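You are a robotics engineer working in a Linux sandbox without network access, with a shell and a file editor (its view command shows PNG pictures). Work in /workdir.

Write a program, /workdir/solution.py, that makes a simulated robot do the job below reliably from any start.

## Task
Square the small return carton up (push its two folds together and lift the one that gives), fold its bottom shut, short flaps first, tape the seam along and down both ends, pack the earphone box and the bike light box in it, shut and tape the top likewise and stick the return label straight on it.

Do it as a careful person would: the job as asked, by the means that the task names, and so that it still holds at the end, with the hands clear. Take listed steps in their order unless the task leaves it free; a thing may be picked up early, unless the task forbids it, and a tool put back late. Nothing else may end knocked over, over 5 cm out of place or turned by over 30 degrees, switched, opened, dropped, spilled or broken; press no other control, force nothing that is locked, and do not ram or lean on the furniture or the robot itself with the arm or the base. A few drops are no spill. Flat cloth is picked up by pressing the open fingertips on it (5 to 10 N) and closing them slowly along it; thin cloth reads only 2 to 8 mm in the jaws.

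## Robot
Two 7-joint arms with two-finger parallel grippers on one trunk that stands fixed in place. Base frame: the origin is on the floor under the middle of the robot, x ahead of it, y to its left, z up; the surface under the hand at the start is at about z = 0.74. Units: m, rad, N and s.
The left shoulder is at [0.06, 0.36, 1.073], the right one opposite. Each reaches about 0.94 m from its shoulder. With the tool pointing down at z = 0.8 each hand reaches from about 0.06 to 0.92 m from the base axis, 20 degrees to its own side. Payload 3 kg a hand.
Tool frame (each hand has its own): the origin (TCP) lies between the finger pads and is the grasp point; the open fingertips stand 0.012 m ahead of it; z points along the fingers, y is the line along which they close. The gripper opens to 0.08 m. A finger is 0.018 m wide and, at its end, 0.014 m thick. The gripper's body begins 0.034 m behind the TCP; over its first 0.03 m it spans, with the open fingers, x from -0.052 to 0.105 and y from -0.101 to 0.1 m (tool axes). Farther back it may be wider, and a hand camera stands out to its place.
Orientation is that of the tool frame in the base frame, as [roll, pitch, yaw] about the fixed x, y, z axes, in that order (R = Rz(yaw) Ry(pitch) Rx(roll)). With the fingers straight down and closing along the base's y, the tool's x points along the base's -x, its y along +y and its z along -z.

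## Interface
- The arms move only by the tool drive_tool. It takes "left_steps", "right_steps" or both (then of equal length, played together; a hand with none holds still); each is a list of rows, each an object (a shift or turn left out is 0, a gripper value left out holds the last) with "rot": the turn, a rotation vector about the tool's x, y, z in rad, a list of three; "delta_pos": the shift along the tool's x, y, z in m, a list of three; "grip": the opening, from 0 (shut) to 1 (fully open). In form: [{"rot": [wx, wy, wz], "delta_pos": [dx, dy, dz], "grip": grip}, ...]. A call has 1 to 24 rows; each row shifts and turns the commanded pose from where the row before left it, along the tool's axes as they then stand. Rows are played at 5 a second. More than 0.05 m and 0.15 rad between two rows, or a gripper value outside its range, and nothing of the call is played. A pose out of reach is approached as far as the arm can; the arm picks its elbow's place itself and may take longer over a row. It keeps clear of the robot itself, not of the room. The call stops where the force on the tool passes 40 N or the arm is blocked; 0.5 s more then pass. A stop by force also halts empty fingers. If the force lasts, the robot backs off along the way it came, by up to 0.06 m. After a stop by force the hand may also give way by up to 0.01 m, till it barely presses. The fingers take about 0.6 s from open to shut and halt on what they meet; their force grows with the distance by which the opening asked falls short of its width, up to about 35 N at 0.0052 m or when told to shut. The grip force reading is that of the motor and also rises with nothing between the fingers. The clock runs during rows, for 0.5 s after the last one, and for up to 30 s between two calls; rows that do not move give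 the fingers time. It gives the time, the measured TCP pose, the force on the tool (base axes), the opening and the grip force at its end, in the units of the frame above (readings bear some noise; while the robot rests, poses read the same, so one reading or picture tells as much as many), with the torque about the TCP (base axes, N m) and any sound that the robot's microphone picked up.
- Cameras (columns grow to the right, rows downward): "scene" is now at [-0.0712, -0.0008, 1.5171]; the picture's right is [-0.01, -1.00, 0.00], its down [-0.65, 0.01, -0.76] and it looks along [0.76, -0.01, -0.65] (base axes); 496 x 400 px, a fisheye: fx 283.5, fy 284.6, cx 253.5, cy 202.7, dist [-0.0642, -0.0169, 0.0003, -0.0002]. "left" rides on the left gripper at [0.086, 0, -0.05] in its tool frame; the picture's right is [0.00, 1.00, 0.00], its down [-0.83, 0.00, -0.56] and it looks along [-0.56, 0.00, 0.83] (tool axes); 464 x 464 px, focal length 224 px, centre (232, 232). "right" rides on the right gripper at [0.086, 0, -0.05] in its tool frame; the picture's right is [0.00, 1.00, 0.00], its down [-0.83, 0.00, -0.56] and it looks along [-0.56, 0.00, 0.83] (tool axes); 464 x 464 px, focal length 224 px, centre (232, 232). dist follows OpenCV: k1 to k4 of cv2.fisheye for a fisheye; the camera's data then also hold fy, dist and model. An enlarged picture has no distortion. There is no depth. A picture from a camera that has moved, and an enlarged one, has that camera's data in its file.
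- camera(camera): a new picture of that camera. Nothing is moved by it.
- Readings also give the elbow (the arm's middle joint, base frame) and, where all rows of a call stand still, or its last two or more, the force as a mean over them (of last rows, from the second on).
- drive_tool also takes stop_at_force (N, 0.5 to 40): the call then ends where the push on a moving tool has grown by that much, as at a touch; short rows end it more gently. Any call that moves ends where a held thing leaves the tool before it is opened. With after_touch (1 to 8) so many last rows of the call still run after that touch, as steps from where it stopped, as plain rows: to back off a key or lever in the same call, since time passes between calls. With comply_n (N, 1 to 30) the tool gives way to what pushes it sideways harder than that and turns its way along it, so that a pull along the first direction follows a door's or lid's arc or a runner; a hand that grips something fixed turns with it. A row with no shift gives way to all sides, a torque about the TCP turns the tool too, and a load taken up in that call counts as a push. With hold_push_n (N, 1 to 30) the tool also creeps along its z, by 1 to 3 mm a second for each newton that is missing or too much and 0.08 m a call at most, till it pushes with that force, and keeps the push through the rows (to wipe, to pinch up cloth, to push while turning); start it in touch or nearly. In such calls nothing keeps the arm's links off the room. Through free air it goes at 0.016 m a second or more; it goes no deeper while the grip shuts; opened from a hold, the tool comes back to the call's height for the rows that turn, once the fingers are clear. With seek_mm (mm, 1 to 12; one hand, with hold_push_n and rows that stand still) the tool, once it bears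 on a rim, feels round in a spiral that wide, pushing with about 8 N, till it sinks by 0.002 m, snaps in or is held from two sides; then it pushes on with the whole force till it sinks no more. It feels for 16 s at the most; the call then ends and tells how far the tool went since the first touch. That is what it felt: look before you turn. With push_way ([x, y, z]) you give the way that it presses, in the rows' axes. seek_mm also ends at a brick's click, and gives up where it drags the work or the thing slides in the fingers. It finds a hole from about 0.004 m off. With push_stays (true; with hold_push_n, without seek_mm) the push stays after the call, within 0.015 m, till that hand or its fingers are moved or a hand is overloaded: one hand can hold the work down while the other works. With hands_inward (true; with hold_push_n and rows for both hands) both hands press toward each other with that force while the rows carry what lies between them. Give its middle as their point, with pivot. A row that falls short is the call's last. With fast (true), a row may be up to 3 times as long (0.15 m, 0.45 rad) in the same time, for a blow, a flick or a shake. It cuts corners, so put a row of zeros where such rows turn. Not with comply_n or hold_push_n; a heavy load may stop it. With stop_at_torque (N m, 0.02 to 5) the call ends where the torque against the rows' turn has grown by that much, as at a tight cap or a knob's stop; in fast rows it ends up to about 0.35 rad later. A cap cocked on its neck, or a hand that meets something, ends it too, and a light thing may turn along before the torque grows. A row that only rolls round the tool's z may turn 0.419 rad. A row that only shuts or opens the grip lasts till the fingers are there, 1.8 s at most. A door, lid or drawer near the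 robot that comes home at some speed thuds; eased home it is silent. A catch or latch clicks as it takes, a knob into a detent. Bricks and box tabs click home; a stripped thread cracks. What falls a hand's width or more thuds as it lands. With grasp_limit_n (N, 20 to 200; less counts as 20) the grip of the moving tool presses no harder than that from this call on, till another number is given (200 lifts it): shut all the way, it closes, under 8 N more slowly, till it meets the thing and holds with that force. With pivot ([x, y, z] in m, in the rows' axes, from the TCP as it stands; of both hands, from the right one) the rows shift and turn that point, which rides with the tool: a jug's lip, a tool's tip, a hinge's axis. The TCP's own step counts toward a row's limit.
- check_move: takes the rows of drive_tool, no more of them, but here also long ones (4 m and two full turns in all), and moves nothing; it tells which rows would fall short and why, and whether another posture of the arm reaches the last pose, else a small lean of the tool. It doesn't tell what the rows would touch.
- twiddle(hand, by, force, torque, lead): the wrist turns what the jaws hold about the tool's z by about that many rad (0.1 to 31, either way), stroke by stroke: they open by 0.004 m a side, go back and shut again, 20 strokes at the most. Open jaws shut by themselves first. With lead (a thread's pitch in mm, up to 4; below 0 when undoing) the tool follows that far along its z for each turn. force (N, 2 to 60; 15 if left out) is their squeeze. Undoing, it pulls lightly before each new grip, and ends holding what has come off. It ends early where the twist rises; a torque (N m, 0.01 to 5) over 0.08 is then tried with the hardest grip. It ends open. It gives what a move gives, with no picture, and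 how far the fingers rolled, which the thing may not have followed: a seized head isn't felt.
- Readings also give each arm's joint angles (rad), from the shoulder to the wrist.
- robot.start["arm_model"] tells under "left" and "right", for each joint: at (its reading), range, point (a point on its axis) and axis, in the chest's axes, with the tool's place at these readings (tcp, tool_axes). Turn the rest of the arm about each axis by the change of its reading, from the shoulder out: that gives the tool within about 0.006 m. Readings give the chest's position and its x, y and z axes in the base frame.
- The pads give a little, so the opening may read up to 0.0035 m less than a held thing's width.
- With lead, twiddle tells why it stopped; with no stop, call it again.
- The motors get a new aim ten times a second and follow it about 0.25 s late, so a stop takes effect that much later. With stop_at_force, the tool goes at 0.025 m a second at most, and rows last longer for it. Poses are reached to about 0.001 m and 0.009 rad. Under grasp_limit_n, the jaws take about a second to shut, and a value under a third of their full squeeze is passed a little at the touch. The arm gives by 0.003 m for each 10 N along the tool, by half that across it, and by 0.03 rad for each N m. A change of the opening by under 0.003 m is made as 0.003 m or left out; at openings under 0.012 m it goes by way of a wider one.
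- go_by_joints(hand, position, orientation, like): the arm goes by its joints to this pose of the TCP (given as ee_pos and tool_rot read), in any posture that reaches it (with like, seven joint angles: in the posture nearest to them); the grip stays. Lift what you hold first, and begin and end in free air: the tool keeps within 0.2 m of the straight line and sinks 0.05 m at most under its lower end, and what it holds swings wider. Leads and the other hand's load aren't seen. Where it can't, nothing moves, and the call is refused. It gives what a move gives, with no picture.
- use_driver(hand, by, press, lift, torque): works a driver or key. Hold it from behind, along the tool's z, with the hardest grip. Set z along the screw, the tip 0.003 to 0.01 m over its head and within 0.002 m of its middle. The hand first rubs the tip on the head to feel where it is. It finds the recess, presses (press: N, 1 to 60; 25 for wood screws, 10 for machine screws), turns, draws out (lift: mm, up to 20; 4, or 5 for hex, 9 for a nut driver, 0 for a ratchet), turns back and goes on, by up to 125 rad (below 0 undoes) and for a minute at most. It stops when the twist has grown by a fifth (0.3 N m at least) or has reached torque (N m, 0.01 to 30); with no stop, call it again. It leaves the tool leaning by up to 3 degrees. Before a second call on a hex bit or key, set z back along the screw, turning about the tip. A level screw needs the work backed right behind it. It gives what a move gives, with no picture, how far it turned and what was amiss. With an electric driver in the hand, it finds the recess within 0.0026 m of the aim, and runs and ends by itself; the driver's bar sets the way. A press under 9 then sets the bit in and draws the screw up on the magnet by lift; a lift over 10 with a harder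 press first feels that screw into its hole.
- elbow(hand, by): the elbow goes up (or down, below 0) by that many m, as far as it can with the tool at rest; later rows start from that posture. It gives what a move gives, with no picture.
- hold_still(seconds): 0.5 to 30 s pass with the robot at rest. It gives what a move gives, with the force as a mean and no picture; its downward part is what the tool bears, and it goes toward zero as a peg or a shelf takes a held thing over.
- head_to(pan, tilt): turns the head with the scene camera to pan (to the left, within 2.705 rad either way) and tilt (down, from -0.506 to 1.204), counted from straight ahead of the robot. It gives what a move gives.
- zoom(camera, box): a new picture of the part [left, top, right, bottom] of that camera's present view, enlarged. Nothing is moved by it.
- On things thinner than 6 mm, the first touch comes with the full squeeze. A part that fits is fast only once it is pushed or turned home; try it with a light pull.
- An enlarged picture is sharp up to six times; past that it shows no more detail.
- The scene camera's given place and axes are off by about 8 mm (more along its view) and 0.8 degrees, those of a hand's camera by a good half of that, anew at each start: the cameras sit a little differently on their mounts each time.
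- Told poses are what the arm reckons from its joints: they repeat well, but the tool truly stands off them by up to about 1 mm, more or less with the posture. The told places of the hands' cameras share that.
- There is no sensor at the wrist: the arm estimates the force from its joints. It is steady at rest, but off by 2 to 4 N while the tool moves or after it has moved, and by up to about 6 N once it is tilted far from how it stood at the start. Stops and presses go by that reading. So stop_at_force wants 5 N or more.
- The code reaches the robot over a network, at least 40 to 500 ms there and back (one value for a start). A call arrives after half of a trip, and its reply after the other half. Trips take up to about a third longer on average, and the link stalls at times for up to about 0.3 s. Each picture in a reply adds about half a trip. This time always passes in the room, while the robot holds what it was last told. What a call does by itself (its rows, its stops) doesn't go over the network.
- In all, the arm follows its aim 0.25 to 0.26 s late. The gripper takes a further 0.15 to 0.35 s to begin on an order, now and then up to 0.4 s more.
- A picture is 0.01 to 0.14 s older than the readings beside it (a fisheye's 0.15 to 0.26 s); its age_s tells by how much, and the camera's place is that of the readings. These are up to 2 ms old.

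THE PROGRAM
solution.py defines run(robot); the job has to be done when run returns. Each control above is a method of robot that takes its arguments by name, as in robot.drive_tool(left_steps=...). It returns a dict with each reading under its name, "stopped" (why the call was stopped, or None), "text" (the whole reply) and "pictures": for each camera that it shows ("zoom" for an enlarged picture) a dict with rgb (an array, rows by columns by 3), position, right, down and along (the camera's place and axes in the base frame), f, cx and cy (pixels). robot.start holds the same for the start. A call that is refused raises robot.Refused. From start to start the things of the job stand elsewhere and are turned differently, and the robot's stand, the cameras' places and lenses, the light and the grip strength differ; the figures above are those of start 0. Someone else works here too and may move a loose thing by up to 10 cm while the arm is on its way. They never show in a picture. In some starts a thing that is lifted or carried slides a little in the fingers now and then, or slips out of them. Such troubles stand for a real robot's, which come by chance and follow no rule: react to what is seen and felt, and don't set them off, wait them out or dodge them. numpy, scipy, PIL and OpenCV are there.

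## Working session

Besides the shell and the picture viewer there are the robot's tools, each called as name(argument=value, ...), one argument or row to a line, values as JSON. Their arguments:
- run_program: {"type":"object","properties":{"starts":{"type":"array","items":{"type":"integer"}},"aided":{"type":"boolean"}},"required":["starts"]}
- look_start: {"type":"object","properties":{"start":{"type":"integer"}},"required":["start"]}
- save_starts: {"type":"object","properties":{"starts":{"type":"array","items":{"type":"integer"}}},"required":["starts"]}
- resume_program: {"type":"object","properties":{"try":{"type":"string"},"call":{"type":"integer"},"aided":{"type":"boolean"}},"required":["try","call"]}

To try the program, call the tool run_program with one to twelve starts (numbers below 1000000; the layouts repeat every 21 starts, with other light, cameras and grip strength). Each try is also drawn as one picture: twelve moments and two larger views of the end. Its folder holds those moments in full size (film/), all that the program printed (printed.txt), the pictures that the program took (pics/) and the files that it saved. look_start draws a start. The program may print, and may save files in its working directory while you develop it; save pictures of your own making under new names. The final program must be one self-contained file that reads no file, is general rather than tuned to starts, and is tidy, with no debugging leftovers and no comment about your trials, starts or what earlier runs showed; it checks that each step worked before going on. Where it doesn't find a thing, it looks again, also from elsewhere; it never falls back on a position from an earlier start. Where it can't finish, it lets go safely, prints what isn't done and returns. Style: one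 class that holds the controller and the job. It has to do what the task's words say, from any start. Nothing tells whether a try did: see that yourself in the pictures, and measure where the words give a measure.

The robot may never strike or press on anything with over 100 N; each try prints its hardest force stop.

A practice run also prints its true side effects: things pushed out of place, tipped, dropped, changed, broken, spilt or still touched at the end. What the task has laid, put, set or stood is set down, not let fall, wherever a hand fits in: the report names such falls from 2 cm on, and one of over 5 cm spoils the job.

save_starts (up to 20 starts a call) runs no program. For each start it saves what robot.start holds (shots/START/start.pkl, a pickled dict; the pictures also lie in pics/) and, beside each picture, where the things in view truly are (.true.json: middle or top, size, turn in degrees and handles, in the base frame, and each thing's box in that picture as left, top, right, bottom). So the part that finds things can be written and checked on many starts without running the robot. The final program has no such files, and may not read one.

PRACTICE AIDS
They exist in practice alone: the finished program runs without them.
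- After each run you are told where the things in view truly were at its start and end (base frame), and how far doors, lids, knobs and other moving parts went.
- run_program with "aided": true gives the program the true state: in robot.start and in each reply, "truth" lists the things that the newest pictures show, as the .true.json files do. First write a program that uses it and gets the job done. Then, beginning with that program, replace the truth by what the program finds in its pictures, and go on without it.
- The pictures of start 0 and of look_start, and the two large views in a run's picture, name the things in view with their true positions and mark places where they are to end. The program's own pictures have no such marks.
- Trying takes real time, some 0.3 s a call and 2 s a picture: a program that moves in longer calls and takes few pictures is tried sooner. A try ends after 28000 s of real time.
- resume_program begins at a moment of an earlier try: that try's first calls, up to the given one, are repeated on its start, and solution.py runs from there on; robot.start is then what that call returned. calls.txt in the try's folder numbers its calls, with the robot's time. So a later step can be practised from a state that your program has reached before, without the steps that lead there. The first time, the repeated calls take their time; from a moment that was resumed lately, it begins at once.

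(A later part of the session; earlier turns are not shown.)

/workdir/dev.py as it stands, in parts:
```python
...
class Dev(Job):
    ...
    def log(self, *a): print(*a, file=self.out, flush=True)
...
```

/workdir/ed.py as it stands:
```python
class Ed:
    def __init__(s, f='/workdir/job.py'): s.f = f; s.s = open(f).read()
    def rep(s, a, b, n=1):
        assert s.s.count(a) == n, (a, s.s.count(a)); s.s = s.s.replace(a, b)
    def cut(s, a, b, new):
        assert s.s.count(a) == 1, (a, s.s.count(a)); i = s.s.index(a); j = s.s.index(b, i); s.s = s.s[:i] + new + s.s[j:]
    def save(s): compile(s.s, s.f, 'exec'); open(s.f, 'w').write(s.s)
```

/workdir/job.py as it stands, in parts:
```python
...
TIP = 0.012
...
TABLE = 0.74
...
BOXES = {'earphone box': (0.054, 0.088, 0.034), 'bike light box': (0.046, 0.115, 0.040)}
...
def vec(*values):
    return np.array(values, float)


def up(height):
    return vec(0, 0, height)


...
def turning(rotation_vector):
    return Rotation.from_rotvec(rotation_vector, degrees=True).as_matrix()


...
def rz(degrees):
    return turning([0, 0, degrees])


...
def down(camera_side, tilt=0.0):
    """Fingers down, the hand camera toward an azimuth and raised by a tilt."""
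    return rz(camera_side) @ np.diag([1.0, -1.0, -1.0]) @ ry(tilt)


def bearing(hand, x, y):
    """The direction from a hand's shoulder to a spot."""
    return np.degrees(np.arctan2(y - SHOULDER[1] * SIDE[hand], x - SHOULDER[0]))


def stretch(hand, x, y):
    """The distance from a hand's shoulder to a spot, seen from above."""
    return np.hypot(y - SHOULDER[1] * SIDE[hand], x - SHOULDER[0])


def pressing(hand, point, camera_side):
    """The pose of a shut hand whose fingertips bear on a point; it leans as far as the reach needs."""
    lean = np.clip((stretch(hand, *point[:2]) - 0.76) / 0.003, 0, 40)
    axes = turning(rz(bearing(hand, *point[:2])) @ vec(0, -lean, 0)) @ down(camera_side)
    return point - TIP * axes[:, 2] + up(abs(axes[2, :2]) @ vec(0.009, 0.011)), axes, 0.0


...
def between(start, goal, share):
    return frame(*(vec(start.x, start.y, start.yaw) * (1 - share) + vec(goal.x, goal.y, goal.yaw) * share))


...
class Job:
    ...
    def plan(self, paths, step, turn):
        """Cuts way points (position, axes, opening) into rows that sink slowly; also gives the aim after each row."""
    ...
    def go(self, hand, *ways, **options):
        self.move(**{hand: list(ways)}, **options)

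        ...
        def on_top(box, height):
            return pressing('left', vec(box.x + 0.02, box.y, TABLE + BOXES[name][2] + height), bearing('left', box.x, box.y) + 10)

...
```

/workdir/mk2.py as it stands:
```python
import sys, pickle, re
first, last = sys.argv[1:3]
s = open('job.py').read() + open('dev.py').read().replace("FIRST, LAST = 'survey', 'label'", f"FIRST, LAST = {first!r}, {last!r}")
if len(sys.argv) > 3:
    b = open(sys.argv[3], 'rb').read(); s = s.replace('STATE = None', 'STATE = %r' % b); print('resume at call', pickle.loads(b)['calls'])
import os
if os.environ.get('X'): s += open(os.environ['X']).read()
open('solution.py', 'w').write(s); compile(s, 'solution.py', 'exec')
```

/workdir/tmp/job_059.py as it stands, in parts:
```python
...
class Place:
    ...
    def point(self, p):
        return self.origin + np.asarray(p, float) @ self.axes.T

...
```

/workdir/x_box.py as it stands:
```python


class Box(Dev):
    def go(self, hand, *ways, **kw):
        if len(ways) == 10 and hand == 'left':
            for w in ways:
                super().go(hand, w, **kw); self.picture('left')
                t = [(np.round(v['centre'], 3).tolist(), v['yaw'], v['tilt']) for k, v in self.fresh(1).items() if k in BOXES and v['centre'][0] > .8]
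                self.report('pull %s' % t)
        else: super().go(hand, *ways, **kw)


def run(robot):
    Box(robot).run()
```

run_program(
  starts=[33,10,15,12,3,20],
  aided=true,
)

```text
start 33: the program ran to its end; ended at 117 s after 89 calls; force stops 0; side effects: none; picture: runs/088_start33/film.png
truly, at the start (base frame, m): earphone box middle [0.696, 0.408, 0.757], turned 88.0 degrees; small return carton inside top [0.653, 0.155, 0.818], turned -90.0 degrees; bike light box middle [0.895, 0.309, 0.76], turned 0.0 degrees; return label middle [0.738, -0.375, 0.815], turned -90.0 degrees; small return carton back bottom flap middle [0.609, 0.005, 0.751], turned to 0.0 degrees (shut 90.0, open 0.0); small return carton back wall middle [0.695, 0.005, 0.751], turned to 178.0 degrees (shut 90.0, open 0.0); red tape gun middle [0.719, -0.212, 0.769], turned 0.0 degrees; small return carton left bottom flap middle [0.613, 0.19, 0.748], turned to 0.0 degrees (shut 90.0, open 0.0); small return carton back top flap middle [0.781, 0.005, 0.751], turned to 0.0 degrees (shut 90.0, open 0.0); small return carton front bottom flap middle [0.609, 0.155, 0.742], turned to 0.0 degrees (shut 90.0, open 0.0); small return carton left wall middle [0.695, 0.19, 0.748], turned to 2.0 degrees (shut 90.0, open 0.0); label feeder middle [0.771, -0.375, 0.777], turned -90.0 degrees; small return carton left top flap middle [0.777, 0.19, 0.748], turned to 0.0 degrees (shut 90.0, open 0.0); small return carton front top flap middle [0.781, 0.155, 0.742], turned to 0.0 degrees (shut 90.0, open 0.0)
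truly, at the end (base frame, m): earphone box middle [0.63, 0.468, 0.757], turned -180.0 degrees; small return carton inside top [0.647, 0.152, 0.818], turned -87.0 degrees; bike light box middle [0.76, 0.468, 0.76], turned 0.0 degrees; return label middle [0.738, -0.375, 0.815], turned -90.0 degrees; small return carton left bottom flap middle [0.605, 0.185, 0.748], turned to 0.0 degrees (shut 90.0, open 0.0)
truly, parts that move: small return carton back bottom flap turns from 90 (shut) to 0 (open) degrees: 0 at the start, 0 to 0 on the way, 0 at the end; small return carton back wall turns from 90 (shut) to 0 (open) degrees: 178 at the start, 178 to 178 on the way, 178 at the end; small return carton left bottom flap turns from 90 (shut) to 0 (open) degrees: 0 at the start, 0 to 0 on the way, 0 at the end; small return carton back top flap turns from 90 (shut) to 0 (open) degrees: 0 at the start, 0 to 0 on the way, 0 at the end; small return carton front bottom flap turns from 90 (shut) to 0 (open) degrees: 0 at the start, 0 to 0 on the way, 0 at the end; small return carton left wall turns from 90 (shut) to 0 (open) degrees: 2 at the start, 2 to 2 on the way, 2 at the end; small return carton left top flap turns from 90 (shut) to 0 (open) degrees: 0 at the start, 0 to 0 on the way, 0 at the end; small return carton front top flap turns from 90 (shut) to 0 (open) degrees: 0 at the start, 0 to 0 on the way, -0 at the end
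DONE up to clear

start 10: the program ran to its end; ended at 261 s after 212 calls; force stops 0; side effects: none; picture: runs/088_start10/film.png
truly, at the start (base frame, m): earphone box middle [0.776, 0.346, 0.757], turned -1.0 degrees; small return carton inside top [0.685, 0.118, 0.818], turned -106.0 degrees; bike light box middle [0.922, 0.302, 0.76], turned 164.0 degrees; return label middle [0.749, -0.492, 0.815], turned -74.0 degrees; red tape gun middle [0.76, -0.252, 0.769], turned 4.0 degrees; small return carton left bottom flap middle [0.656, 0.163, 0.748], turned to 0.0 degrees (shut 90.0, open 0.0); small return carton right wall middle [0.675, -0.072, 0.744], turned to 2.0 degrees (shut 90.0, open 0.0); small return carton front bottom flap middle [0.643, 0.13, 0.742], turned to 0.0 degrees (shut 90.0, open 0.0); small return carton right bottom flap middle [0.596, -0.049, 0.744], turned to -0.0 degrees (shut 90.0, open 0.0); small return carton back wall middle [0.685, -0.038, 0.751], turned to 178.0 degrees (shut 90.0, open 0.0); small return carton back top flap middle [0.768, -0.061, 0.751], turned to 0.0 degrees (shut 90.0, open 0.0); small return carton back bottom flap middle [0.602, -0.014, 0.751], turned to 0.0 degrees (shut 90.0, open 0.0); small return carton left wall middle [0.735, 0.14, 0.748], turned to 2.0 degrees (shut 90.0, open 0.0); label feeder middle [0.781, -0.482, 0.777], turned -74.0 degrees
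truly, at the end (base frame, m): earphone box middle [0.63, 0.445, 0.757], turned 0.0 degrees; small return carton inside top [0.685, 0.118, 0.818], turned -106.0 degrees; bike light box middle [0.76, 0.445, 0.76], turned 180.0 degrees; return label middle [0.749, -0.492, 0.815], turned -74.0 degrees
truly, parts that move: small return carton left bottom flap turns from 90 (shut) to 0 (open) degrees: 0 at the start, 0 to 0 on the way, 0 at the end; small return carton right wall turns from 90 (shut) to 0 (open) degrees: 2 at the start, 2 to 2 on the way, 2 at the end; small return carton front bottom flap turns from 90 (shut) to 0 (open) degrees: 0 at the start, 0 to 0 on the way, 0 at the end; small return carton right bottom flap turns from 90 (shut) to 0 (open) degrees: -0 at the start, -0 to -0 on the way, -0 at the end; small return carton back wall turns from 90 (shut) to 0 (open) degrees: 178 at the start, 178 to 178 on the way, 178 at the end; small return carton back top flap turns from 90 (shut) to 0 (open) degrees: 0 at the start, 0 to 0 on the way, 0 at the end; small return carton back bottom flap turns from 90 (shut) to 0 (open) degrees: 0 at the start, 0 to 0 on the way, 0 at the end; small return carton left wall turns from 90 (shut) to 0 (open) degrees: 2 at the start, 2 to 2 on the way, 2 at the end
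DONE up to clear

start 15: the program ran to its end; ended at 117 s after 88 calls; force stops 0; side effects: none; picture: runs/088_start15/film.png
truly, at the start (base frame, m): small return carton middle [0.659, 0.18, 0.742], turned -85.0 degrees; earphone box middle [0.685, 0.417, 0.757], turned -38.0 degrees; small return carton inside top [0.617, 0.176, 0.818], turned -85.0 degrees; bike light box middle [0.935, 0.289, 0.76], turned 127.0 degrees; return label middle [0.759, -0.404, 0.815], turned -98.0 degrees; small return carton left wall middle [0.655, 0.215, 0.748], turned to 2.0 degrees (shut 90.0, open 0.0); small return carton left bottom flap middle [0.573, 0.207, 0.748], turned to 0.0 degrees (shut 90.0, open 0.0); small return carton left top flap middle [0.737, 0.223, 0.748], turned to 0.0 degrees (shut 90.0, open 0.0); small return carton front bottom flap middle [0.573, 0.172, 0.742], turned to 0.0 degrees (shut 90.0, open 0.0); small return carton back bottom flap middle [0.587, 0.023, 0.751], turned to 0.0 degrees (shut 90.0, open 0.0); small return carton front top flap middle [0.745, 0.189, 0.742], turned to 0.0 degrees (shut 90.0, open 0.0); small return carton back wall middle [0.673, 0.031, 0.751], turned to 178.0 degrees (shut 90.0, open 0.0); small return carton back top flap middle [0.759, 0.039, 0.751], turned to 0.0 degrees (shut 90.0, open 0.0)
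truly, at the end (base frame, m): earphone box middle [0.63, 0.464, 0.757], turned 0.0 degrees; small return carton inside top [0.609, 0.172, 0.819], turned -81.0 degrees; bike light box middle [0.76, 0.463, 0.76], turned -180.0 degrees; return label middle [0.759, -0.404, 0.815], turned -98.0 degrees; small return carton left bottom flap middle [0.564, 0.201, 0.748], turned to 0.0 degrees (shut 90.0, open 0.0); small return carton front bottom flap middle [0.566, 0.165, 0.742], turned to 0.0 degrees (shut 90.0, open 0.0); small return carton left wall middle [0.646, 0.213, 0.748], turned to 2.0 degrees (shut 90.0, open 0.0)
truly, parts that move: small return carton left wall turns from 90 (shut) to 0 (open) degrees: 2 at the start, 2 to 2 on the way, 2 at the end; small return carton left bottom flap turns from 90 (shut) to 0 (open) degrees: 0 at the start, 0 to 0 on the way, 0 at the end; small return carton left top flap turns from 90 (shut) to 0 (open) degrees: 0 at the start, 0 to 0 on the way, 0 at the end; small return carton front bottom flap turns from 90 (shut) to 0 (open) degrees: 0 at the start, 0 to 0 on the way, 0 at the end; small return carton back bottom flap turns from 90 (shut) to 0 (open) degrees: 0 at the start, 0 to 0 on the way, 0 at the end; small return carton front top flap turns from 90 (shut) to 0 (open) degrees: 0 at the start, 0 to 0 on the way, -0 at the end; small return carton back wall turns from 90 (shut) to 0 (open) degrees: 178 at the start, 178 to 178 on the way, 178 at the end; small return carton back top flap turns from 90 (shut) to 0 (open) degrees: 0 at the start, 0 to 0 on the way, 0 at the end
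DONE up to clear

start 12: the program ran to its end; ended at 155 s after 90 calls; force stops 0; side effects: none; picture: runs/088_start12/film.png
truly, at the start (base frame, m): small return carton middle [0.695, 0.155, 0.742], turned -90.0 degrees; earphone box middle [0.696, 0.408, 0.757], turned 88.0 degrees; small return carton inside top [0.653, 0.155, 0.818], turned -90.0 degrees; bike light box middle [0.895, 0.309, 0.76], turned 0.0 degrees; return label middle [0.738, -0.375, 0.815], turned -90.0 degrees; red tape gun middle [0.719, -0.212, 0.769], turned 0.0 degrees; small return carton right bottom flap middle [0.613, -0.03, 0.744], turned to -0.0 degrees (shut 90.0, open 0.0); small return carton back bottom flap middle [0.609, 0.005, 0.751], turned to 0.0 degrees (shut 90.0, open 0.0); small return carton right wall middle [0.695, -0.03, 0.744], turned to 2.0 degrees (shut 90.0, open 0.0); small return carton back wall middle [0.695, 0.005, 0.751], turned to 178.0 degrees (shut 90.0, open 0.0); small return carton left bottom flap middle [0.613, 0.19, 0.748], turned to 0.0 degrees (shut 90.0, open 0.0); label feeder middle [0.771, -0.375, 0.777], turned -90.0 degrees; small return carton left wall middle [0.695, 0.19, 0.748], turned to 2.0 degrees (shut 90.0, open 0.0); small return carton front bottom flap middle [0.609, 0.155, 0.742], turned to 0.0 degrees (shut 90.0, open 0.0); small return carton back top flap middle [0.781, 0.005, 0.751], turned to 0.0 degrees (shut 90.0, open 0.0); small return carton left top flap middle [0.777, 0.19, 0.748], turned to 0.0 degrees (shut 90.0, open 0.0)
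truly, at the end (base frame, m): earphone box middle [0.631, 0.467, 0.757], turned -180.0 degrees; small return carton inside top [0.645, 0.151, 0.818], turned -87.0 degrees; bike light box middle [0.76, 0.467, 0.76], turned -1.0 degrees; return label middle [0.738, -0.375, 0.815], turned -90.0 degrees; small return carton left bottom flap middle [0.603, 0.184, 0.748], turned to 0.0 degrees (shut 90.0, open 0.0)
truly, parts that move: small return carton right bottom flap turns from 90 (shut) to 0 (open) degrees: -0 at the start, -0 to -0 on the way, -0 at the end; small return carton back bottom flap turns from 90 (shut) to 0 (open) degrees: 0 at the start, 0 to 0 on the way, 0 at the end; small return carton right wall turns from 90 (shut) to 0 (open) degrees: 2 at the start, 2 to 2 on the way, 2 at the end; small return carton back wall turns from 90 (shut) to 0 (open) degrees: 178 at the start, 178 to 178 on the way, 178 at the end; small return carton left bottom flap turns from 90 (shut) to 0 (open) degrees: 0 at the start, 0 to 0 on the way, 0 at the end; small return carton left wall turns from 90 (shut) to 0 (open) degrees: 2 at the start, 2 to 2 on the way, 2 at the end; small return carton front bottom flap turns from 90 (shut) to 0 (open) degrees: 0 at the start, 0 to 0 on the way, 0 at the end; small return carton back top flap turns from 90 (shut) to 0 (open) degrees: 0 at the start, 0 to 0 on the way, 0 at the end
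DONE up to clear

start 3: the program ran to its end; ended at 192 s after 150 calls; force stops 0; side effects: none; picture: runs/088_start3/film.png
truly, at the start (base frame, m): earphone box middle [0.612, 0.407, 0.757], turned 27.0 degrees; small return carton inside top [0.653, 0.105, 0.818], turned -90.0 degrees; bike light box middle [0.892, 0.083, 0.76], turned -93.0 degrees; return label middle [0.738, -0.425, 0.815], turned -90.0 degrees; red tape gun middle [0.719, -0.262, 0.769], turned 0.0 degrees; small return carton back bottom flap middle [0.609, -0.045, 0.751], turned to 0.0 degrees (shut 90.0, open 0.0); small return carton back wall middle [0.695, -0.045, 0.751], turned to 178.0 degrees (shut 90.0, open 0.0); small return carton left bottom flap middle [0.613, 0.14, 0.748], turned to 0.0 degrees (shut 90.0, open 0.0); small return carton back top flap middle [0.781, -0.045, 0.751], turned to 0.0 degrees (shut 90.0, open 0.0); small return carton front bottom flap middle [0.609, 0.105, 0.742], turned to 0.0 degrees (shut 90.0, open 0.0); label feeder middle [0.771, -0.425, 0.777], turned -90.0 degrees; small return carton left wall middle [0.695, 0.14, 0.748], turned to 2.0 degrees (shut 90.0, open 0.0); small return carton left top flap middle [0.777, 0.14, 0.748], turned to 0.0 degrees (shut 90.0, open 0.0); small return carton front top flap middle [0.781, 0.105, 0.742], turned to 0.0 degrees (shut 90.0, open 0.0)
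truly, at the end (base frame, m): earphone box middle [0.629, 0.445, 0.757], turned 0.0 degrees; small return carton inside top [0.627, 0.095, 0.818], turned -80.0 degrees; bike light box middle [0.759, 0.447, 0.76], turned 0.0 degrees; return label middle [0.738, -0.425, 0.815], turned -90.0 degrees
truly, parts that move: small return carton back bottom flap turns from 90 (shut) to 0 (open) degrees: 0 at the start, 0 to 0 on the way, 0 at the end; small return carton back wall turns from 90 (shut) to 0 (open) degrees: 178 at the start, 178 to 178 on the way, 178 at the end; small return carton left bottom flap turns from 90 (shut) to 0 (open) degrees: 0 at the start, 0 to 0 on the way, 0 at the end; small return carton back top flap turns from 90 (shut) to 0 (open) degrees: 0 at the start, 0 to 0 on the way, 0 at the end; small return carton front bottom flap turns from 90 (shut) to 0 (open) degrees: 0 at the start, 0 to 0 on the way, 0 at the end; small return carton left wall turns from 90 (shut) to 0 (open) degrees: 2 at the start, 2 to 2 on the way, 2 at the end; small return carton left top flap turns from 90 (shut) to 0 (open) degrees: 0 at the start, 0 to 0 on the way, 0 at the end; small return carton front top flap turns from 90 (shut) to 0 (open) degrees: 0 at the start, 0 to 0 on the way, 0 at the end
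DONE up to clear

start 20: the program ran to its end; ended at 113 s after 74 calls; force stops 0; side effects: none; picture: runs/088_start20/film.png
truly, at the start (base frame, m): earphone box middle [0.575, 0.429, 0.757], turned 140.0 degrees; small return carton inside top [0.653, 0.105, 0.818], turned -90.0 degrees; bike light box middle [0.883, 0.034, 0.76], turned 131.0 degrees; return label middle [0.738, -0.425, 0.815], turned -90.0 degrees; red tape gun middle [0.719, -0.262, 0.769], turned 0.0 degrees; small return carton right bottom flap middle [0.613, -0.08, 0.744], turned to -0.0 degrees (shut 90.0, open 0.0); small return carton back bottom flap middle [0.609, -0.045, 0.751], turned to 0.0 degrees (shut 90.0, open 0.0); small return carton right wall middle [0.695, -0.08, 0.744], turned to 2.0 degrees (shut 90.0, open 0.0); small return carton back wall middle [0.695, -0.045, 0.751], turned to 178.0 degrees (shut 90.0, open 0.0); small return carton left bottom flap middle [0.613, 0.14, 0.748], turned to 0.0 degrees (shut 90.0, open 0.0); small return carton front bottom flap middle [0.609, 0.105, 0.742], turned to 0.0 degrees (shut 90.0, open 0.0); label feeder middle [0.771, -0.425, 0.777], turned -90.0 degrees; small return carton back top flap middle [0.781, -0.045, 0.751], turned to 0.0 degrees (shut 90.0, open 0.0); small return carton left wall middle [0.695, 0.14, 0.748], turned to 2.0 degrees (shut 90.0, open 0.0); small return carton left top flap middle [0.777, 0.14, 0.748], turned to 0.0 degrees (shut 90.0, open 0.0); small return carton front top flap middle [0.781, 0.105, 0.742], turned to 0.0 degrees (shut 90.0, open 0.0)
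truly, at the end (base frame, m): earphone box middle [0.575, 0.429, 0.757], turned 140.0 degrees; small return carton inside top [0.632, 0.101, 0.818], turned -82.0 degrees; bike light box middle [0.759, 0.446, 0.76], turned 180.0 degrees; return label middle [0.738, -0.425, 0.815], turned -90.0 degrees
truly, parts that move: small return carton right bottom flap turns from 90 (shut) to 0 (open) degrees: -0 at the start, -0 to -0 on the way, -0 at the end; small return carton back bottom flap turns from 90 (shut) to 0 (open) degrees: 0 at the start, 0 to 0 on the way, 0 at the end; small return carton right wall turns from 90 (shut) to 0 (open) degrees: 2 at the start, 2 to 2 on the way, 2 at the end; small return carton back wall turns from 90 (shut) to 0 (open) degrees: 178 at the start, 178 to 178 on the way, 178 at the end; small return carton left bottom flap turns from 90 (shut) to 0 (open) degrees: 0 at the start, 0 to 0 on the way, 0 at the end; small return carton front bottom flap turns from 90 (shut) to 0 (open) degrees: 0 at the start, 0 to 0 on the way, 0 at the end; small return carton back top flap turns from 90 (shut) to 0 (open) degrees: 0 at the start, 0 to 0 on the way, 0 at the end; small return carton left wall turns from 90 (shut) to 0 (open) degrees: 2 at the start, 2 to 2 on the way, 2 at the end
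DONE up to clear
```

```bash
cd /workdir && for s in 10 3; do echo == $s; sed -n '/===== clear/,$p' runs/088_start$s/log.txt | cut -c1-130 | awk '!/pull/{n=0;print} /pull/{n++; if(n<=3||n==10)print}'; done; for s in 33 15 12 20; do echo $s; grep -c draw_box runs/088_start$s/log.txt; done
```

```text
== 10
===== clear call 24 clock 26.4
[28 #26] see earphone box 0.55 0.95 flat: (0.775 0.349 89.1) d[ 1.3 -3.4] -0.1 tilt 0 z 0.757
  > move_box ('earphone box',) #26
[34 #29] see earphone box 0.65 1.00 flat: (0.776 0.346 88.8) d[0.1 0. ] 0.2 tilt 0 z 0.757
[42 #31] gripped earphone box: l e[-0.4 -0.7  0.6] F[ 2. -1.  4.] w52.9 grip 0.1 16.7
[54 #40] see earphone box 0.58 1.00 flat: (0.629 0.449 89.8) d[ 1.4 -4. ] 0.2 tilt 0 z 0.757
[56 #42] see bike light box 0.63 0.64 flat: (0.919 0.305 75.4) d[ 3.  -2.9] -1.4 tilt 0 z 0.76
  > draw_box_nearer ('bike light box',) #42
[62 #45] see bike light box 0.56 1.00 flat: (0.920 0.301 74.3) d[2.4 0.5] -0.3 tilt 0 z 0.76
[67 #47] box pressed: l e[ 0.4 -0.4  0.6] F[-0. -1.  3.] w0.0
[68 #49] pull [([0.913, 0.302, 0.76], 165.0, 0)]: l e[ 0.  -0.3  0.4] F[1. 1. 2.] w0.0
[70 #51] pull [([0.908, 0.302, 0.76], 162.0, 0)]: l e[-0.  -0.9  0.3] F[ 1. -0.  2.] w0.0
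[71 #53] pull [([0.907, 0.302, 0.76], 162.0, 0)]: l e[ 0.1 -0.2  0.5] F[ 2. -1.  3.] w0.0
[80 #67] pull [([0.902, 0.302, 0.76], 162.0, 0)]: l e[-0.1 -1.1  0.5] F[0. 1. 0.] w0.0
[80 #67] box drawn: l e[-0.1 -1.1  0.5] F[0. 1. 0.] w0.0
[90 #72] see bike light box 0.62 0.66 flat: (0.899 0.306 72.1) d[ 2.7 -4.4] -0.1 tilt 0 z 0.76
  > draw_box_nearer ('bike light box',) #73
[98 #76] see bike light box 0.58 1.00 flat: (0.900 0.302 72.0) d[ 2.3 -0.1] -0.0 tilt 0 z 0.76
[102 #78] box pressed: l e[0.3 0.2 0.3] F[-0. -0.  4.] w0.0
[103 #80] pull [([0.901, 0.303, 0.76], 162.0, 0)]: l e[0.3 0.3 0.4] F[4. 0. 3.] w0.0
[105 #82] pull [([0.899, 0.303, 0.76], 163.0, 0)]: l e[ 0.  -0.5  0.6] F[ 3. -0.  3.] w0.0
[106 #84] pull [([0.896, 0.303, 0.76], 165.0, 0)]: l e[-0.5  0.1  0.2] F[ 1. -2.  2.] w0.0
[116 #98] pull [([0.891, 0.303, 0.76], 165.0, 0)]: l e[-0.2 -0.2  0. ] F[-0. -0.  2.] w0.0
[116 #98] box drawn: l e[-0.2 -0.2  0. ] F[-0. -0.  2.] w0.0
[126 #103] see bike light box 0.62 0.66 flat: (0.889 0.306 75.5) d[ 2.5 -3.3] -0.5 tilt 0 z 0.76
  > draw_box_nearer ('bike light box',) #104
[133 #107] see bike light box 0.59 1.00 flat: (0.889 0.303 75.6) d[ 1.9 -0.2] -0.6 tilt 0 z 0.76
[138 #109] box pressed: l e[-0.5  0.5  0.4] F[ 1. -1.  4.] w0.0
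[139 #111] pull [([0.89, 0.303, 0.76], 166.0, 0)]: l e[-0.3  0.   0.4] F[ 1. -1.  3.] w0.0
[140 #113] pull [([0.89, 0.303, 0.76], 166.0, 0)]: l e[-0.1  0.1  0.5] F[ 0. -1.  3.] w0.0
[142 #115] pull [([0.888, 0.303, 0.76], 167.0, 0)]: l e[-0.5  0.   0.7] F[1. 1. 3.] w0.0
[151 #129] pull [([0.884, 0.304, 0.76], 167.0, 0)]: l e[-0.6  0.4  0.4] F[1. 0. 1.] w0.0
[151 #129] box drawn: l e[-0.6  0.4  0.4] F[1. 0. 1.] w0.0
[161 #134] see bike light box 0.62 0.70 flat: (0.882 0.306 78.5) d[ 2.2 -2.5] -1.5 tilt 0 z 0.76
  > draw_box_nearer ('bike light box',) #135
[169 #138] see bike light box 0.61 1.00 flat: (0.882 0.303 77.6) d[2.  0.8] -0.6 tilt 0 z 0.76
[174 #140] box pressed: l e[-0.2  0.1  0.4] F[-0.  1.  5.] w0.0
[175 #142] pull [([0.883, 0.303, 0.76], 168.0, 0)]: l e[-0.2 -0.4  0.2] F[1. 0. 3.] w0.0
[176 #144] pull [([0.88, 0.304, 0.76], 169.0, 0)]: l e[-0.9 -0.7  0.4] F[1. 0. 2.] w0.0
[177 #146] pull [([0.879, 0.304, 0.76], 169.0, 0)]: l e[-0.9  0.3  0.4] F[ 0. -1.  2.] w0.0
[187 #160] pull [([0.876, 0.304, 0.76], 170.0, 0)]: l e[-0.7  0.   0.4] F[ 1. -1.  2.] w0.0
[187 #160] box drawn: l e[-0.7  0.   0.4] F[ 1. -1.  2.] w0.0
[197 #165] see bike light box 0.62 0.78 flat: (0.874 0.306 80.2) d[ 2.4 -2.5] -0.2 tilt 0 z 0.76
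  > draw_box_nearer ('bike light box',) #166
[204 #169] see bike light box 0.60 1.00 flat: (0.874 0.303 80.1) d[2.1 0.6] -0.1 tilt 0 z 0.76
[209 #171] box pressed: l e[0.3 0.3 0.2] F[ 0. -1.  4.] w0.0
[210 #173] pull [([0.872, 0.304, 0.76], 171.0, 0)]: l e[-0.   0.4  0.4] F[ 3. -0.  4.] w0.0
[211 #175] pull [([0.867, 0.304, 0.76], 170.0, 0)]: l e[0.2 0.6 0.3] F[2. 1. 1.] w0.0
[213 #177] pull [([0.862, 0.304, 0.76], 169.0, 0)]: l e[ 0.4 -0.1  0.3] F[ 2. -0.  4.] w0.0
[222 #191] pull [([0.826, 0.306, 0.76], 162.0, 0)]: l e[0.1 0.3 0.2] F[3. 2. 5.] w0.0
[222 #191] box drawn: l e[0.1 0.3 0.2] F[3. 2. 5.] w0.0
[232 #196] see bike light box 0.60 0.68 flat: (0.824 0.308 72.7) d[ 2.1 -3.4] -0.7 tilt 0 z 0.76
  > move_box ('bike light box',) #197
[239 #200] see bike light box 0.67 1.00 flat: (0.826 0.305 72.5) d[0.3 0.1] -0.5 tilt 0 z 0.76
[246 #202] gripped bike light box: l e[-0.1 -0.3  0.2] F[1. 0. 3.] w45.1 grip 0.0 18.5
[259 #211] see bike light box 0.53 0.86 flat: (0.757 0.448 89.7) d[ 2.7 -3. ] 0.3 tilt 0 z 0.76
elbow (-0.3811, 136)
END 260.4 13.535952827
== 3
===== clear call 24 clock 25.4
[27 #26] see earphone box 0.56 0.89 flat: (0.611 0.410 116.7) d[ 0.9 -2.9] 0.3 tilt 0 z 0.757
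  > move_box ('earphone box',) #26
[33 #29] see earphone box 0.76 1.00 flat: (0.613 0.406 117.4) d[-0.5  0.6] -0.4 tilt 0 z 0.757
[40 #31] gripped earphone box: l e[-0.8 -1.1  0.7] F[1. 0. 1.] w52.6 grip 0.0 20.6
[53 #40] see earphone box 0.54 1.00 flat: (0.628 0.450 89.4) d[ 1.3 -4.6] 0.6 tilt 0 z 0.757
[54 #42] see bike light box 0.52 0.80 flat: (0.889 0.087 176.9) d[ 3.1 -3.8] 0.1 tilt 0 z 0.76
  > draw_box_nearer ('bike light box',) #42
[61 #45] see bike light box 0.62 1.00 flat: (0.890 0.083 176.6) d[2.1 0.2] 0.4 tilt 0 z 0.76
[66 #47] box pressed: l e[-0.2 -0.4  2.4] F[-1.  1.  2.] w7.8
[67 #49] pull [([0.884, 0.087, 0.761], -95.0, 4)]: l e[-0.3 -0.7  1.7] F[ 0. -1.  3.] w0.0
[68 #51] pull [([0.877, 0.104, 0.76], -93.0, 0)]: l e[-1.4 -0.4  1.6] F[-0. -1.  3.] w0.0
[70 #53] pull [([0.873, 0.116, 0.76], -89.0, 1)]: l e[-1.3 -0.3  1.3] F[-0. -0.  2.] w0.0
[80 #67] pull [([0.868, 0.13, 0.76], -85.0, 0)]: l e[-0.7 -0.3  0.6] F[ 1. -0. -1.] w0.0
[80 #67] box drawn: l e[-0.7 -0.3  0.6] F[ 1. -0. -1.] w0.0
[90 #72] see bike light box 0.48 0.74 flat: (0.868 0.134 5.1) d[ 0.1 -3.7] -0.1 tilt 0 z 0.76
  > draw_box_nearer ('bike light box',) #73
[98 #76] see bike light box 0.56 1.00 flat: (0.866 0.130 5.0) d[1.8 0.1] 0.0 tilt 0 z 0.76
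[102 #78] box pressed: l e[0.3 0.7 2.2] F[-1.  2.  4.] w0.0
[103 #80] pull [([0.864, 0.132, 0.762], -82.0, 4)]: l e[ 0.  -0.3  2.4] F[ 1. -0.  2.] w0.0
[105 #82] pull [([0.861, 0.142, 0.76], -80.0, 0)]: l e[-0.1  0.   1.7] F[1. 0. 2.] w0.0
[106 #84] pull [([0.859, 0.15, 0.761], -79.0, 3)]: l e[-0.8 -0.2  1.4] F[-3. -1.  3.] w0.0
[117 #98] pull [([0.856, 0.158, 0.76], -77.0, 0)]: l e[ 0.3 -0.2  0.3] F[-0. -0. -0.] w0.0
[117 #98] box drawn: l e[ 0.3 -0.2  0.3] F[-0. -0. -0.] w0.0
[126 #103] see bike light box 0.50 0.94 flat: (0.855 0.162 12.8) d[ 0.7 -4.1] 0.2 tilt 0 z 0.76
  > draw_box_nearer ('bike light box',) #104
[134 #107] see bike light box 0.57 0.97 flat: (0.855 0.158 12.6) d[1.  0.1] 0.4 tilt 0 z 0.76
[139 #109] box pressed: l e[0.4 0.4 2.1] F[-1.  0.  3.] w0.4
[140 #111] pull [([0.852, 0.163, 0.76], -78.0, 1)]: l e[ 0.1 -0.9  2.1] F[ 2. -1.  2.] w0.4
[141 #113] pull [([0.851, 0.169, 0.76], -76.0, 0)]: l e[ 0.5 -0.2  2.1] F[ 2. -1.  2.] w0.4
[142 #115] pull [([0.848, 0.179, 0.76], -76.0, 0)]: l e[0.6 0.5 2.2] F[1. 0. 2.] w0.4
[151 #129] pull [([0.835, 0.225, 0.761], -67.0, 3)]: l e[-0.2 -0.1  1.3] F[ 0. -2.  4.] w0.4
[151 #129] box drawn: l e[-0.2 -0.1  1.3] F[ 0. -2.  4.] w0.4
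[161 #134] see bike light box 0.49 0.96 flat: (0.833 0.228 24.1) d[ 1.7 -3.2] -0.1 tilt 0 z 0.76
  > move_box ('bike light box',) #135
[168 #138] see bike light box 0.75 0.98 flat: (0.834 0.224 24.4) d[0.9 0.9] -0.4 tilt 0 z 0.76
[176 #140] gripped bike light box: l e[-0.2  0.  -0.5] F[-1.  0. -0.] w45.6 grip 0.2 20.1
[190 #149] see bike light box 0.49 0.92 flat: (0.757 0.452 89.2) d[ 1.8 -5. ] 0.8 tilt 0 z 0.76
elbow (-0.3802, 70)
END 191.6 9.201380091
33
1
15
1
12
1
20
1
```

```bash
cd /workdir && cat > x_reach.py <<'EOF'


class Reach(Dev):
    def run(self):
        self.go('left', (vec(0.6, 0.36, 1.02), down(100), 0.08))
        self.go('left', (vec(0.75, 0.3, 0.86), down(10)))
        for y in (0.3, 0.05):
            for s in (0.79, 0.81, 0.83, 0.85, 0.87, 0.89, 0.91, 0.93, 0.95):
                x = 0.06 + np.sqrt(s * s - (y - .36) ** 2)
                for lean in range(0, 50, 4):
                    b = bearing('left', x, y)
                    axes = turning(rz(b) @ vec(0, -lean, 0)) @ down(b + 10)
                    p = vec(x, y, 0.795) - TIP * axes[:, 2] + up(abs(axes[2, :2]) @ vec(0.009, 0.011))
                    rows, _ = self.plan({'left': [(p, axes)]}, 0.04, 0.14)
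                    r = self.robot._r.check_move(left_steps=rows['left'])
                    if lean == 0 and s in (.79, .95): self.log(r['text'][:300])
                    if 'short' not in r['text'] or 'none' in r['text'][:60].lower():
                        self.log(y, s, lean, r['text'][:80]); break


def run(robot):
    Reach(robot).run()
EOF
X=x_reach.py python3 mk2.py survey clear; grep "box pressed" runs/088_start{33,12,15,20}/log.txt
```

```text
runs/088_start33/log.txt:[65 #46] box pressed: l e[-0.2 -0.3  1.8] F[-1. -3.  5.] w0.0
runs/088_start12/log.txt:[86 #47] box pressed: l e[ 0.1 -0.9  2.1] F[-3.  1.  3.] w0.0
runs/088_start15/log.txt:[66 #47] box pressed: l e[-0.4  0.4  1.2] F[-0.  0.  1.] w0.0
runs/088_start20/log.txt:[49 #33] box pressed: l e[ 1.1 -0.2  2.1] F[-3.  0.  5.] w0.0
```

run_program(
  starts=[10],
  aided=true,
)

```text
start 10: the program ran to its end; ended at 22 s after 126 calls; force stops 0; side effects: none; picture: runs/089_start10/film.png
truly, at the start (base frame, m): earphone box middle [0.776, 0.346, 0.757], turned -1.0 degrees; small return carton inside top [0.685, 0.118, 0.818], turned -106.0 degrees; bike light box middle [0.922, 0.302, 0.76], turned 164.0 degrees; return label middle [0.749, -0.492, 0.815], turned -74.0 degrees; red tape gun middle [0.76, -0.252, 0.769], turned 4.0 degrees; small return carton left bottom flap middle [0.656, 0.163, 0.748], turned to 0.0 degrees (shut 90.0, open 0.0); small return carton right wall middle [0.675, -0.072, 0.744], turned to 2.0 degrees (shut 90.0, open 0.0); small return carton front bottom flap middle [0.643, 0.13, 0.742], turned to 0.0 degrees (shut 90.0, open 0.0); small return carton right bottom flap middle [0.596, -0.049, 0.744], turned to -0.0 degrees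 (shut 90.0, open 0.0); small return carton back wall middle [0.685, -0.038, 0.751], turned to 178.0 degrees (shut 90.0, open 0.0); small return carton back top flap middle [0.768, -0.061, 0.751], turned to 0.0 degrees (shut 90.0, open 0.0); small return carton back bottom flap middle [0.602, -0.014, 0.751], turned to 0.0 degrees (shut 90.0, open 0.0); small return carton left wall middle [0.735, 0.14, 0.748], turned to 2.0 degrees (shut 90.0, open 0.0); label feeder middle [0.781, -0.482, 0.777], turned -74.0 degrees
truly, at the end (base frame, m): earphone box middle [0.776, 0.346, 0.757], turned -1.0 degrees; small return carton inside top [0.685, 0.118, 0.818], turned -106.0 degrees; bike light box middle [0.922, 0.302, 0.76], turned 164.0 degrees; return label middle [0.749, -0.492, 0.815], turned -74.0 degrees; small return carton left wall middle [0.735, 0.14, 0.748], turned to 2.0 degrees (shut 90.0, open 0.0); small return carton left bottom flap middle [0.656, 0.163, 0.748], turned to 0.0 degrees (shut 90.0, open 0.0); small return carton left top flap middle [0.815, 0.118, 0.748], turned to 0.0 degrees (shut 90.0, open 0.0); small return carton front bottom flap middle [0.643, 0.13, 0.742], turned to 0.0 degrees (shut 90.0, open 0.0); small return carton front top flap middle [0.809, 0.083, 0.742], turned to 0.0 degrees (shut 90.0, open 0.0); red tape gun middle [0.76, -0.252, 0.769], turned 4.0 degrees; small return carton back wall middle [0.685, -0.038, 0.751], turned to 178.0 degrees (shut 90.0, open 0.0); small return carton back bottom flap middle [0.602, -0.014, 0.751], turned to 0.0 degrees (shut 90.0, open 0.0); small return carton right wall middle [0.675, -0.072, 0.744], turned to 2.0 degrees (shut 90.0, open 0.0); small return carton back top flap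 middle [0.768, -0.061, 0.751], turned to 0.0 degrees (shut 90.0, open 0.0); small return carton right bottom flap middle [0.596, -0.049, 0.744], turned to -0.0 degrees (shut 90.0, open 0.0); label feeder middle [0.781, -0.482, 0.777], turned -74.0 degrees
truly, parts that move: small return carton left bottom flap turns from 90 (shut) to 0 (open) degrees: 0 at the start, 0 to 0 on the way, 0 at the end; small return carton right wall turns from 90 (shut) to 0 (open) degrees: 2 at the start, 2 to 2 on the way, 2 at the end; small return carton front bottom flap turns from 90 (shut) to 0 (open) degrees: 0 at the start, 0 to 0 on the way, 0 at the end; small return carton right bottom flap turns from 90 (shut) to 0 (open) degrees: -0 at the start, -0 to -0 on the way, -0 at the end; small return carton back wall turns from 90 (shut) to 0 (open) degrees: 178 at the start, 178 to 178 on the way, 178 at the end; small return carton back top flap turns from 90 (shut) to 0 (open) degrees: 0 at the start, 0 to 0 on the way, 0 at the end; small return carton back bottom flap turns from 90 (shut) to 0 (open) degrees: 0 at the start, 0 to 0 on the way, 0 at the end; small return carton left wall turns from 90 (shut) to 0 (open) degrees: 2 at the start, 2 to 2 on the way, 2 at the end
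```

```bash
cd /workdir && cat runs/089_start10/log.txt | cut -c1-330
```

```text
every row is in reach
0.3 0.79 0 every row is in reach
0.3 0.81 4 every row is in reach
0.3 0.83 8 every row is in reach
0.3 0.85 16 every row is in reach
0.3 0.87 20 every row is in reach
0.3 0.89 28 every row is in reach
0.3 0.91 40 every row is in reach
left hand would fall short: row 4, 5, 6, 7 (row 4: the arm is stretched; short by 0.034 m and 0.0 rad; no clear posture reaches the last pose from here)
every row is in reach
0.05 0.79 0 every row is in reach
0.05 0.81 4 every row is in reach
0.05 0.83 8 every row is in reach
0.05 0.85 16 every row is in reach
0.05 0.87 20 every row is in reach
0.05 0.89 28 every row is in reach
0.05 0.91 40 every row is in reach
left hand would fall short: row 5, 6, 7, 8, 9 (row 5: the arm is stretched; short by 0.029 m and 0.035 rad; no clear posture reaches the last pose from here)
```

```bash
cd /workdir && cat > tmp/e1.py <<'EOF'
import sys; sys.path.insert(0,'/workdir')
from ed import Ed
e = Ed()
e.rep('def pressing(hand, point, camera_side):','def pressing(hand, point, camera_side, upright_reach=0.76):')
e.rep('(stretch(hand, *point[:2]) - 0.76) / 0.003','(stretch(hand, *point[:2]) - upright_reach) / 0.003')
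e.rep('''            return pressing('left', vec(box.x + 0.02, box.y, TABLE + BOXES[name][2] + height), bearing('left', box.x, box.y) + 10)
''','''            x = box.x + min(0.02, 0.905 - stretch('left', box.x, box.y))
            return pressing('left', vec(x, box.y, TABLE + BOXES[name][2] + height), bearing('left', x, box.y) + 10, 0.787)
''')
e.rep('on_top(start, -0.002)','on_top(start, -0.004)')
e.rep('on_top(between(start, goal, share), -0.002)','on_top(between(start, goal, share), -0.004)')
e.save()
EOF
python3 tmp/e1.py; X=x_box.py python3 mk2.py survey clear
cat > bx.sh <<'EOF'
for d in runs/$1_start*; do echo == $d; sed -n '/===== clear/,$p' $d/log.txt | grep -v "see \|gripped\|elbow" | cut -c1-130 | awk '!/pull/{n=0;print} /pull/{n++; if(n==2||n==10)print}' | grep -v "box drawn"; done
EOF
chmod +x bx.sh
```

```text
(no output)
```

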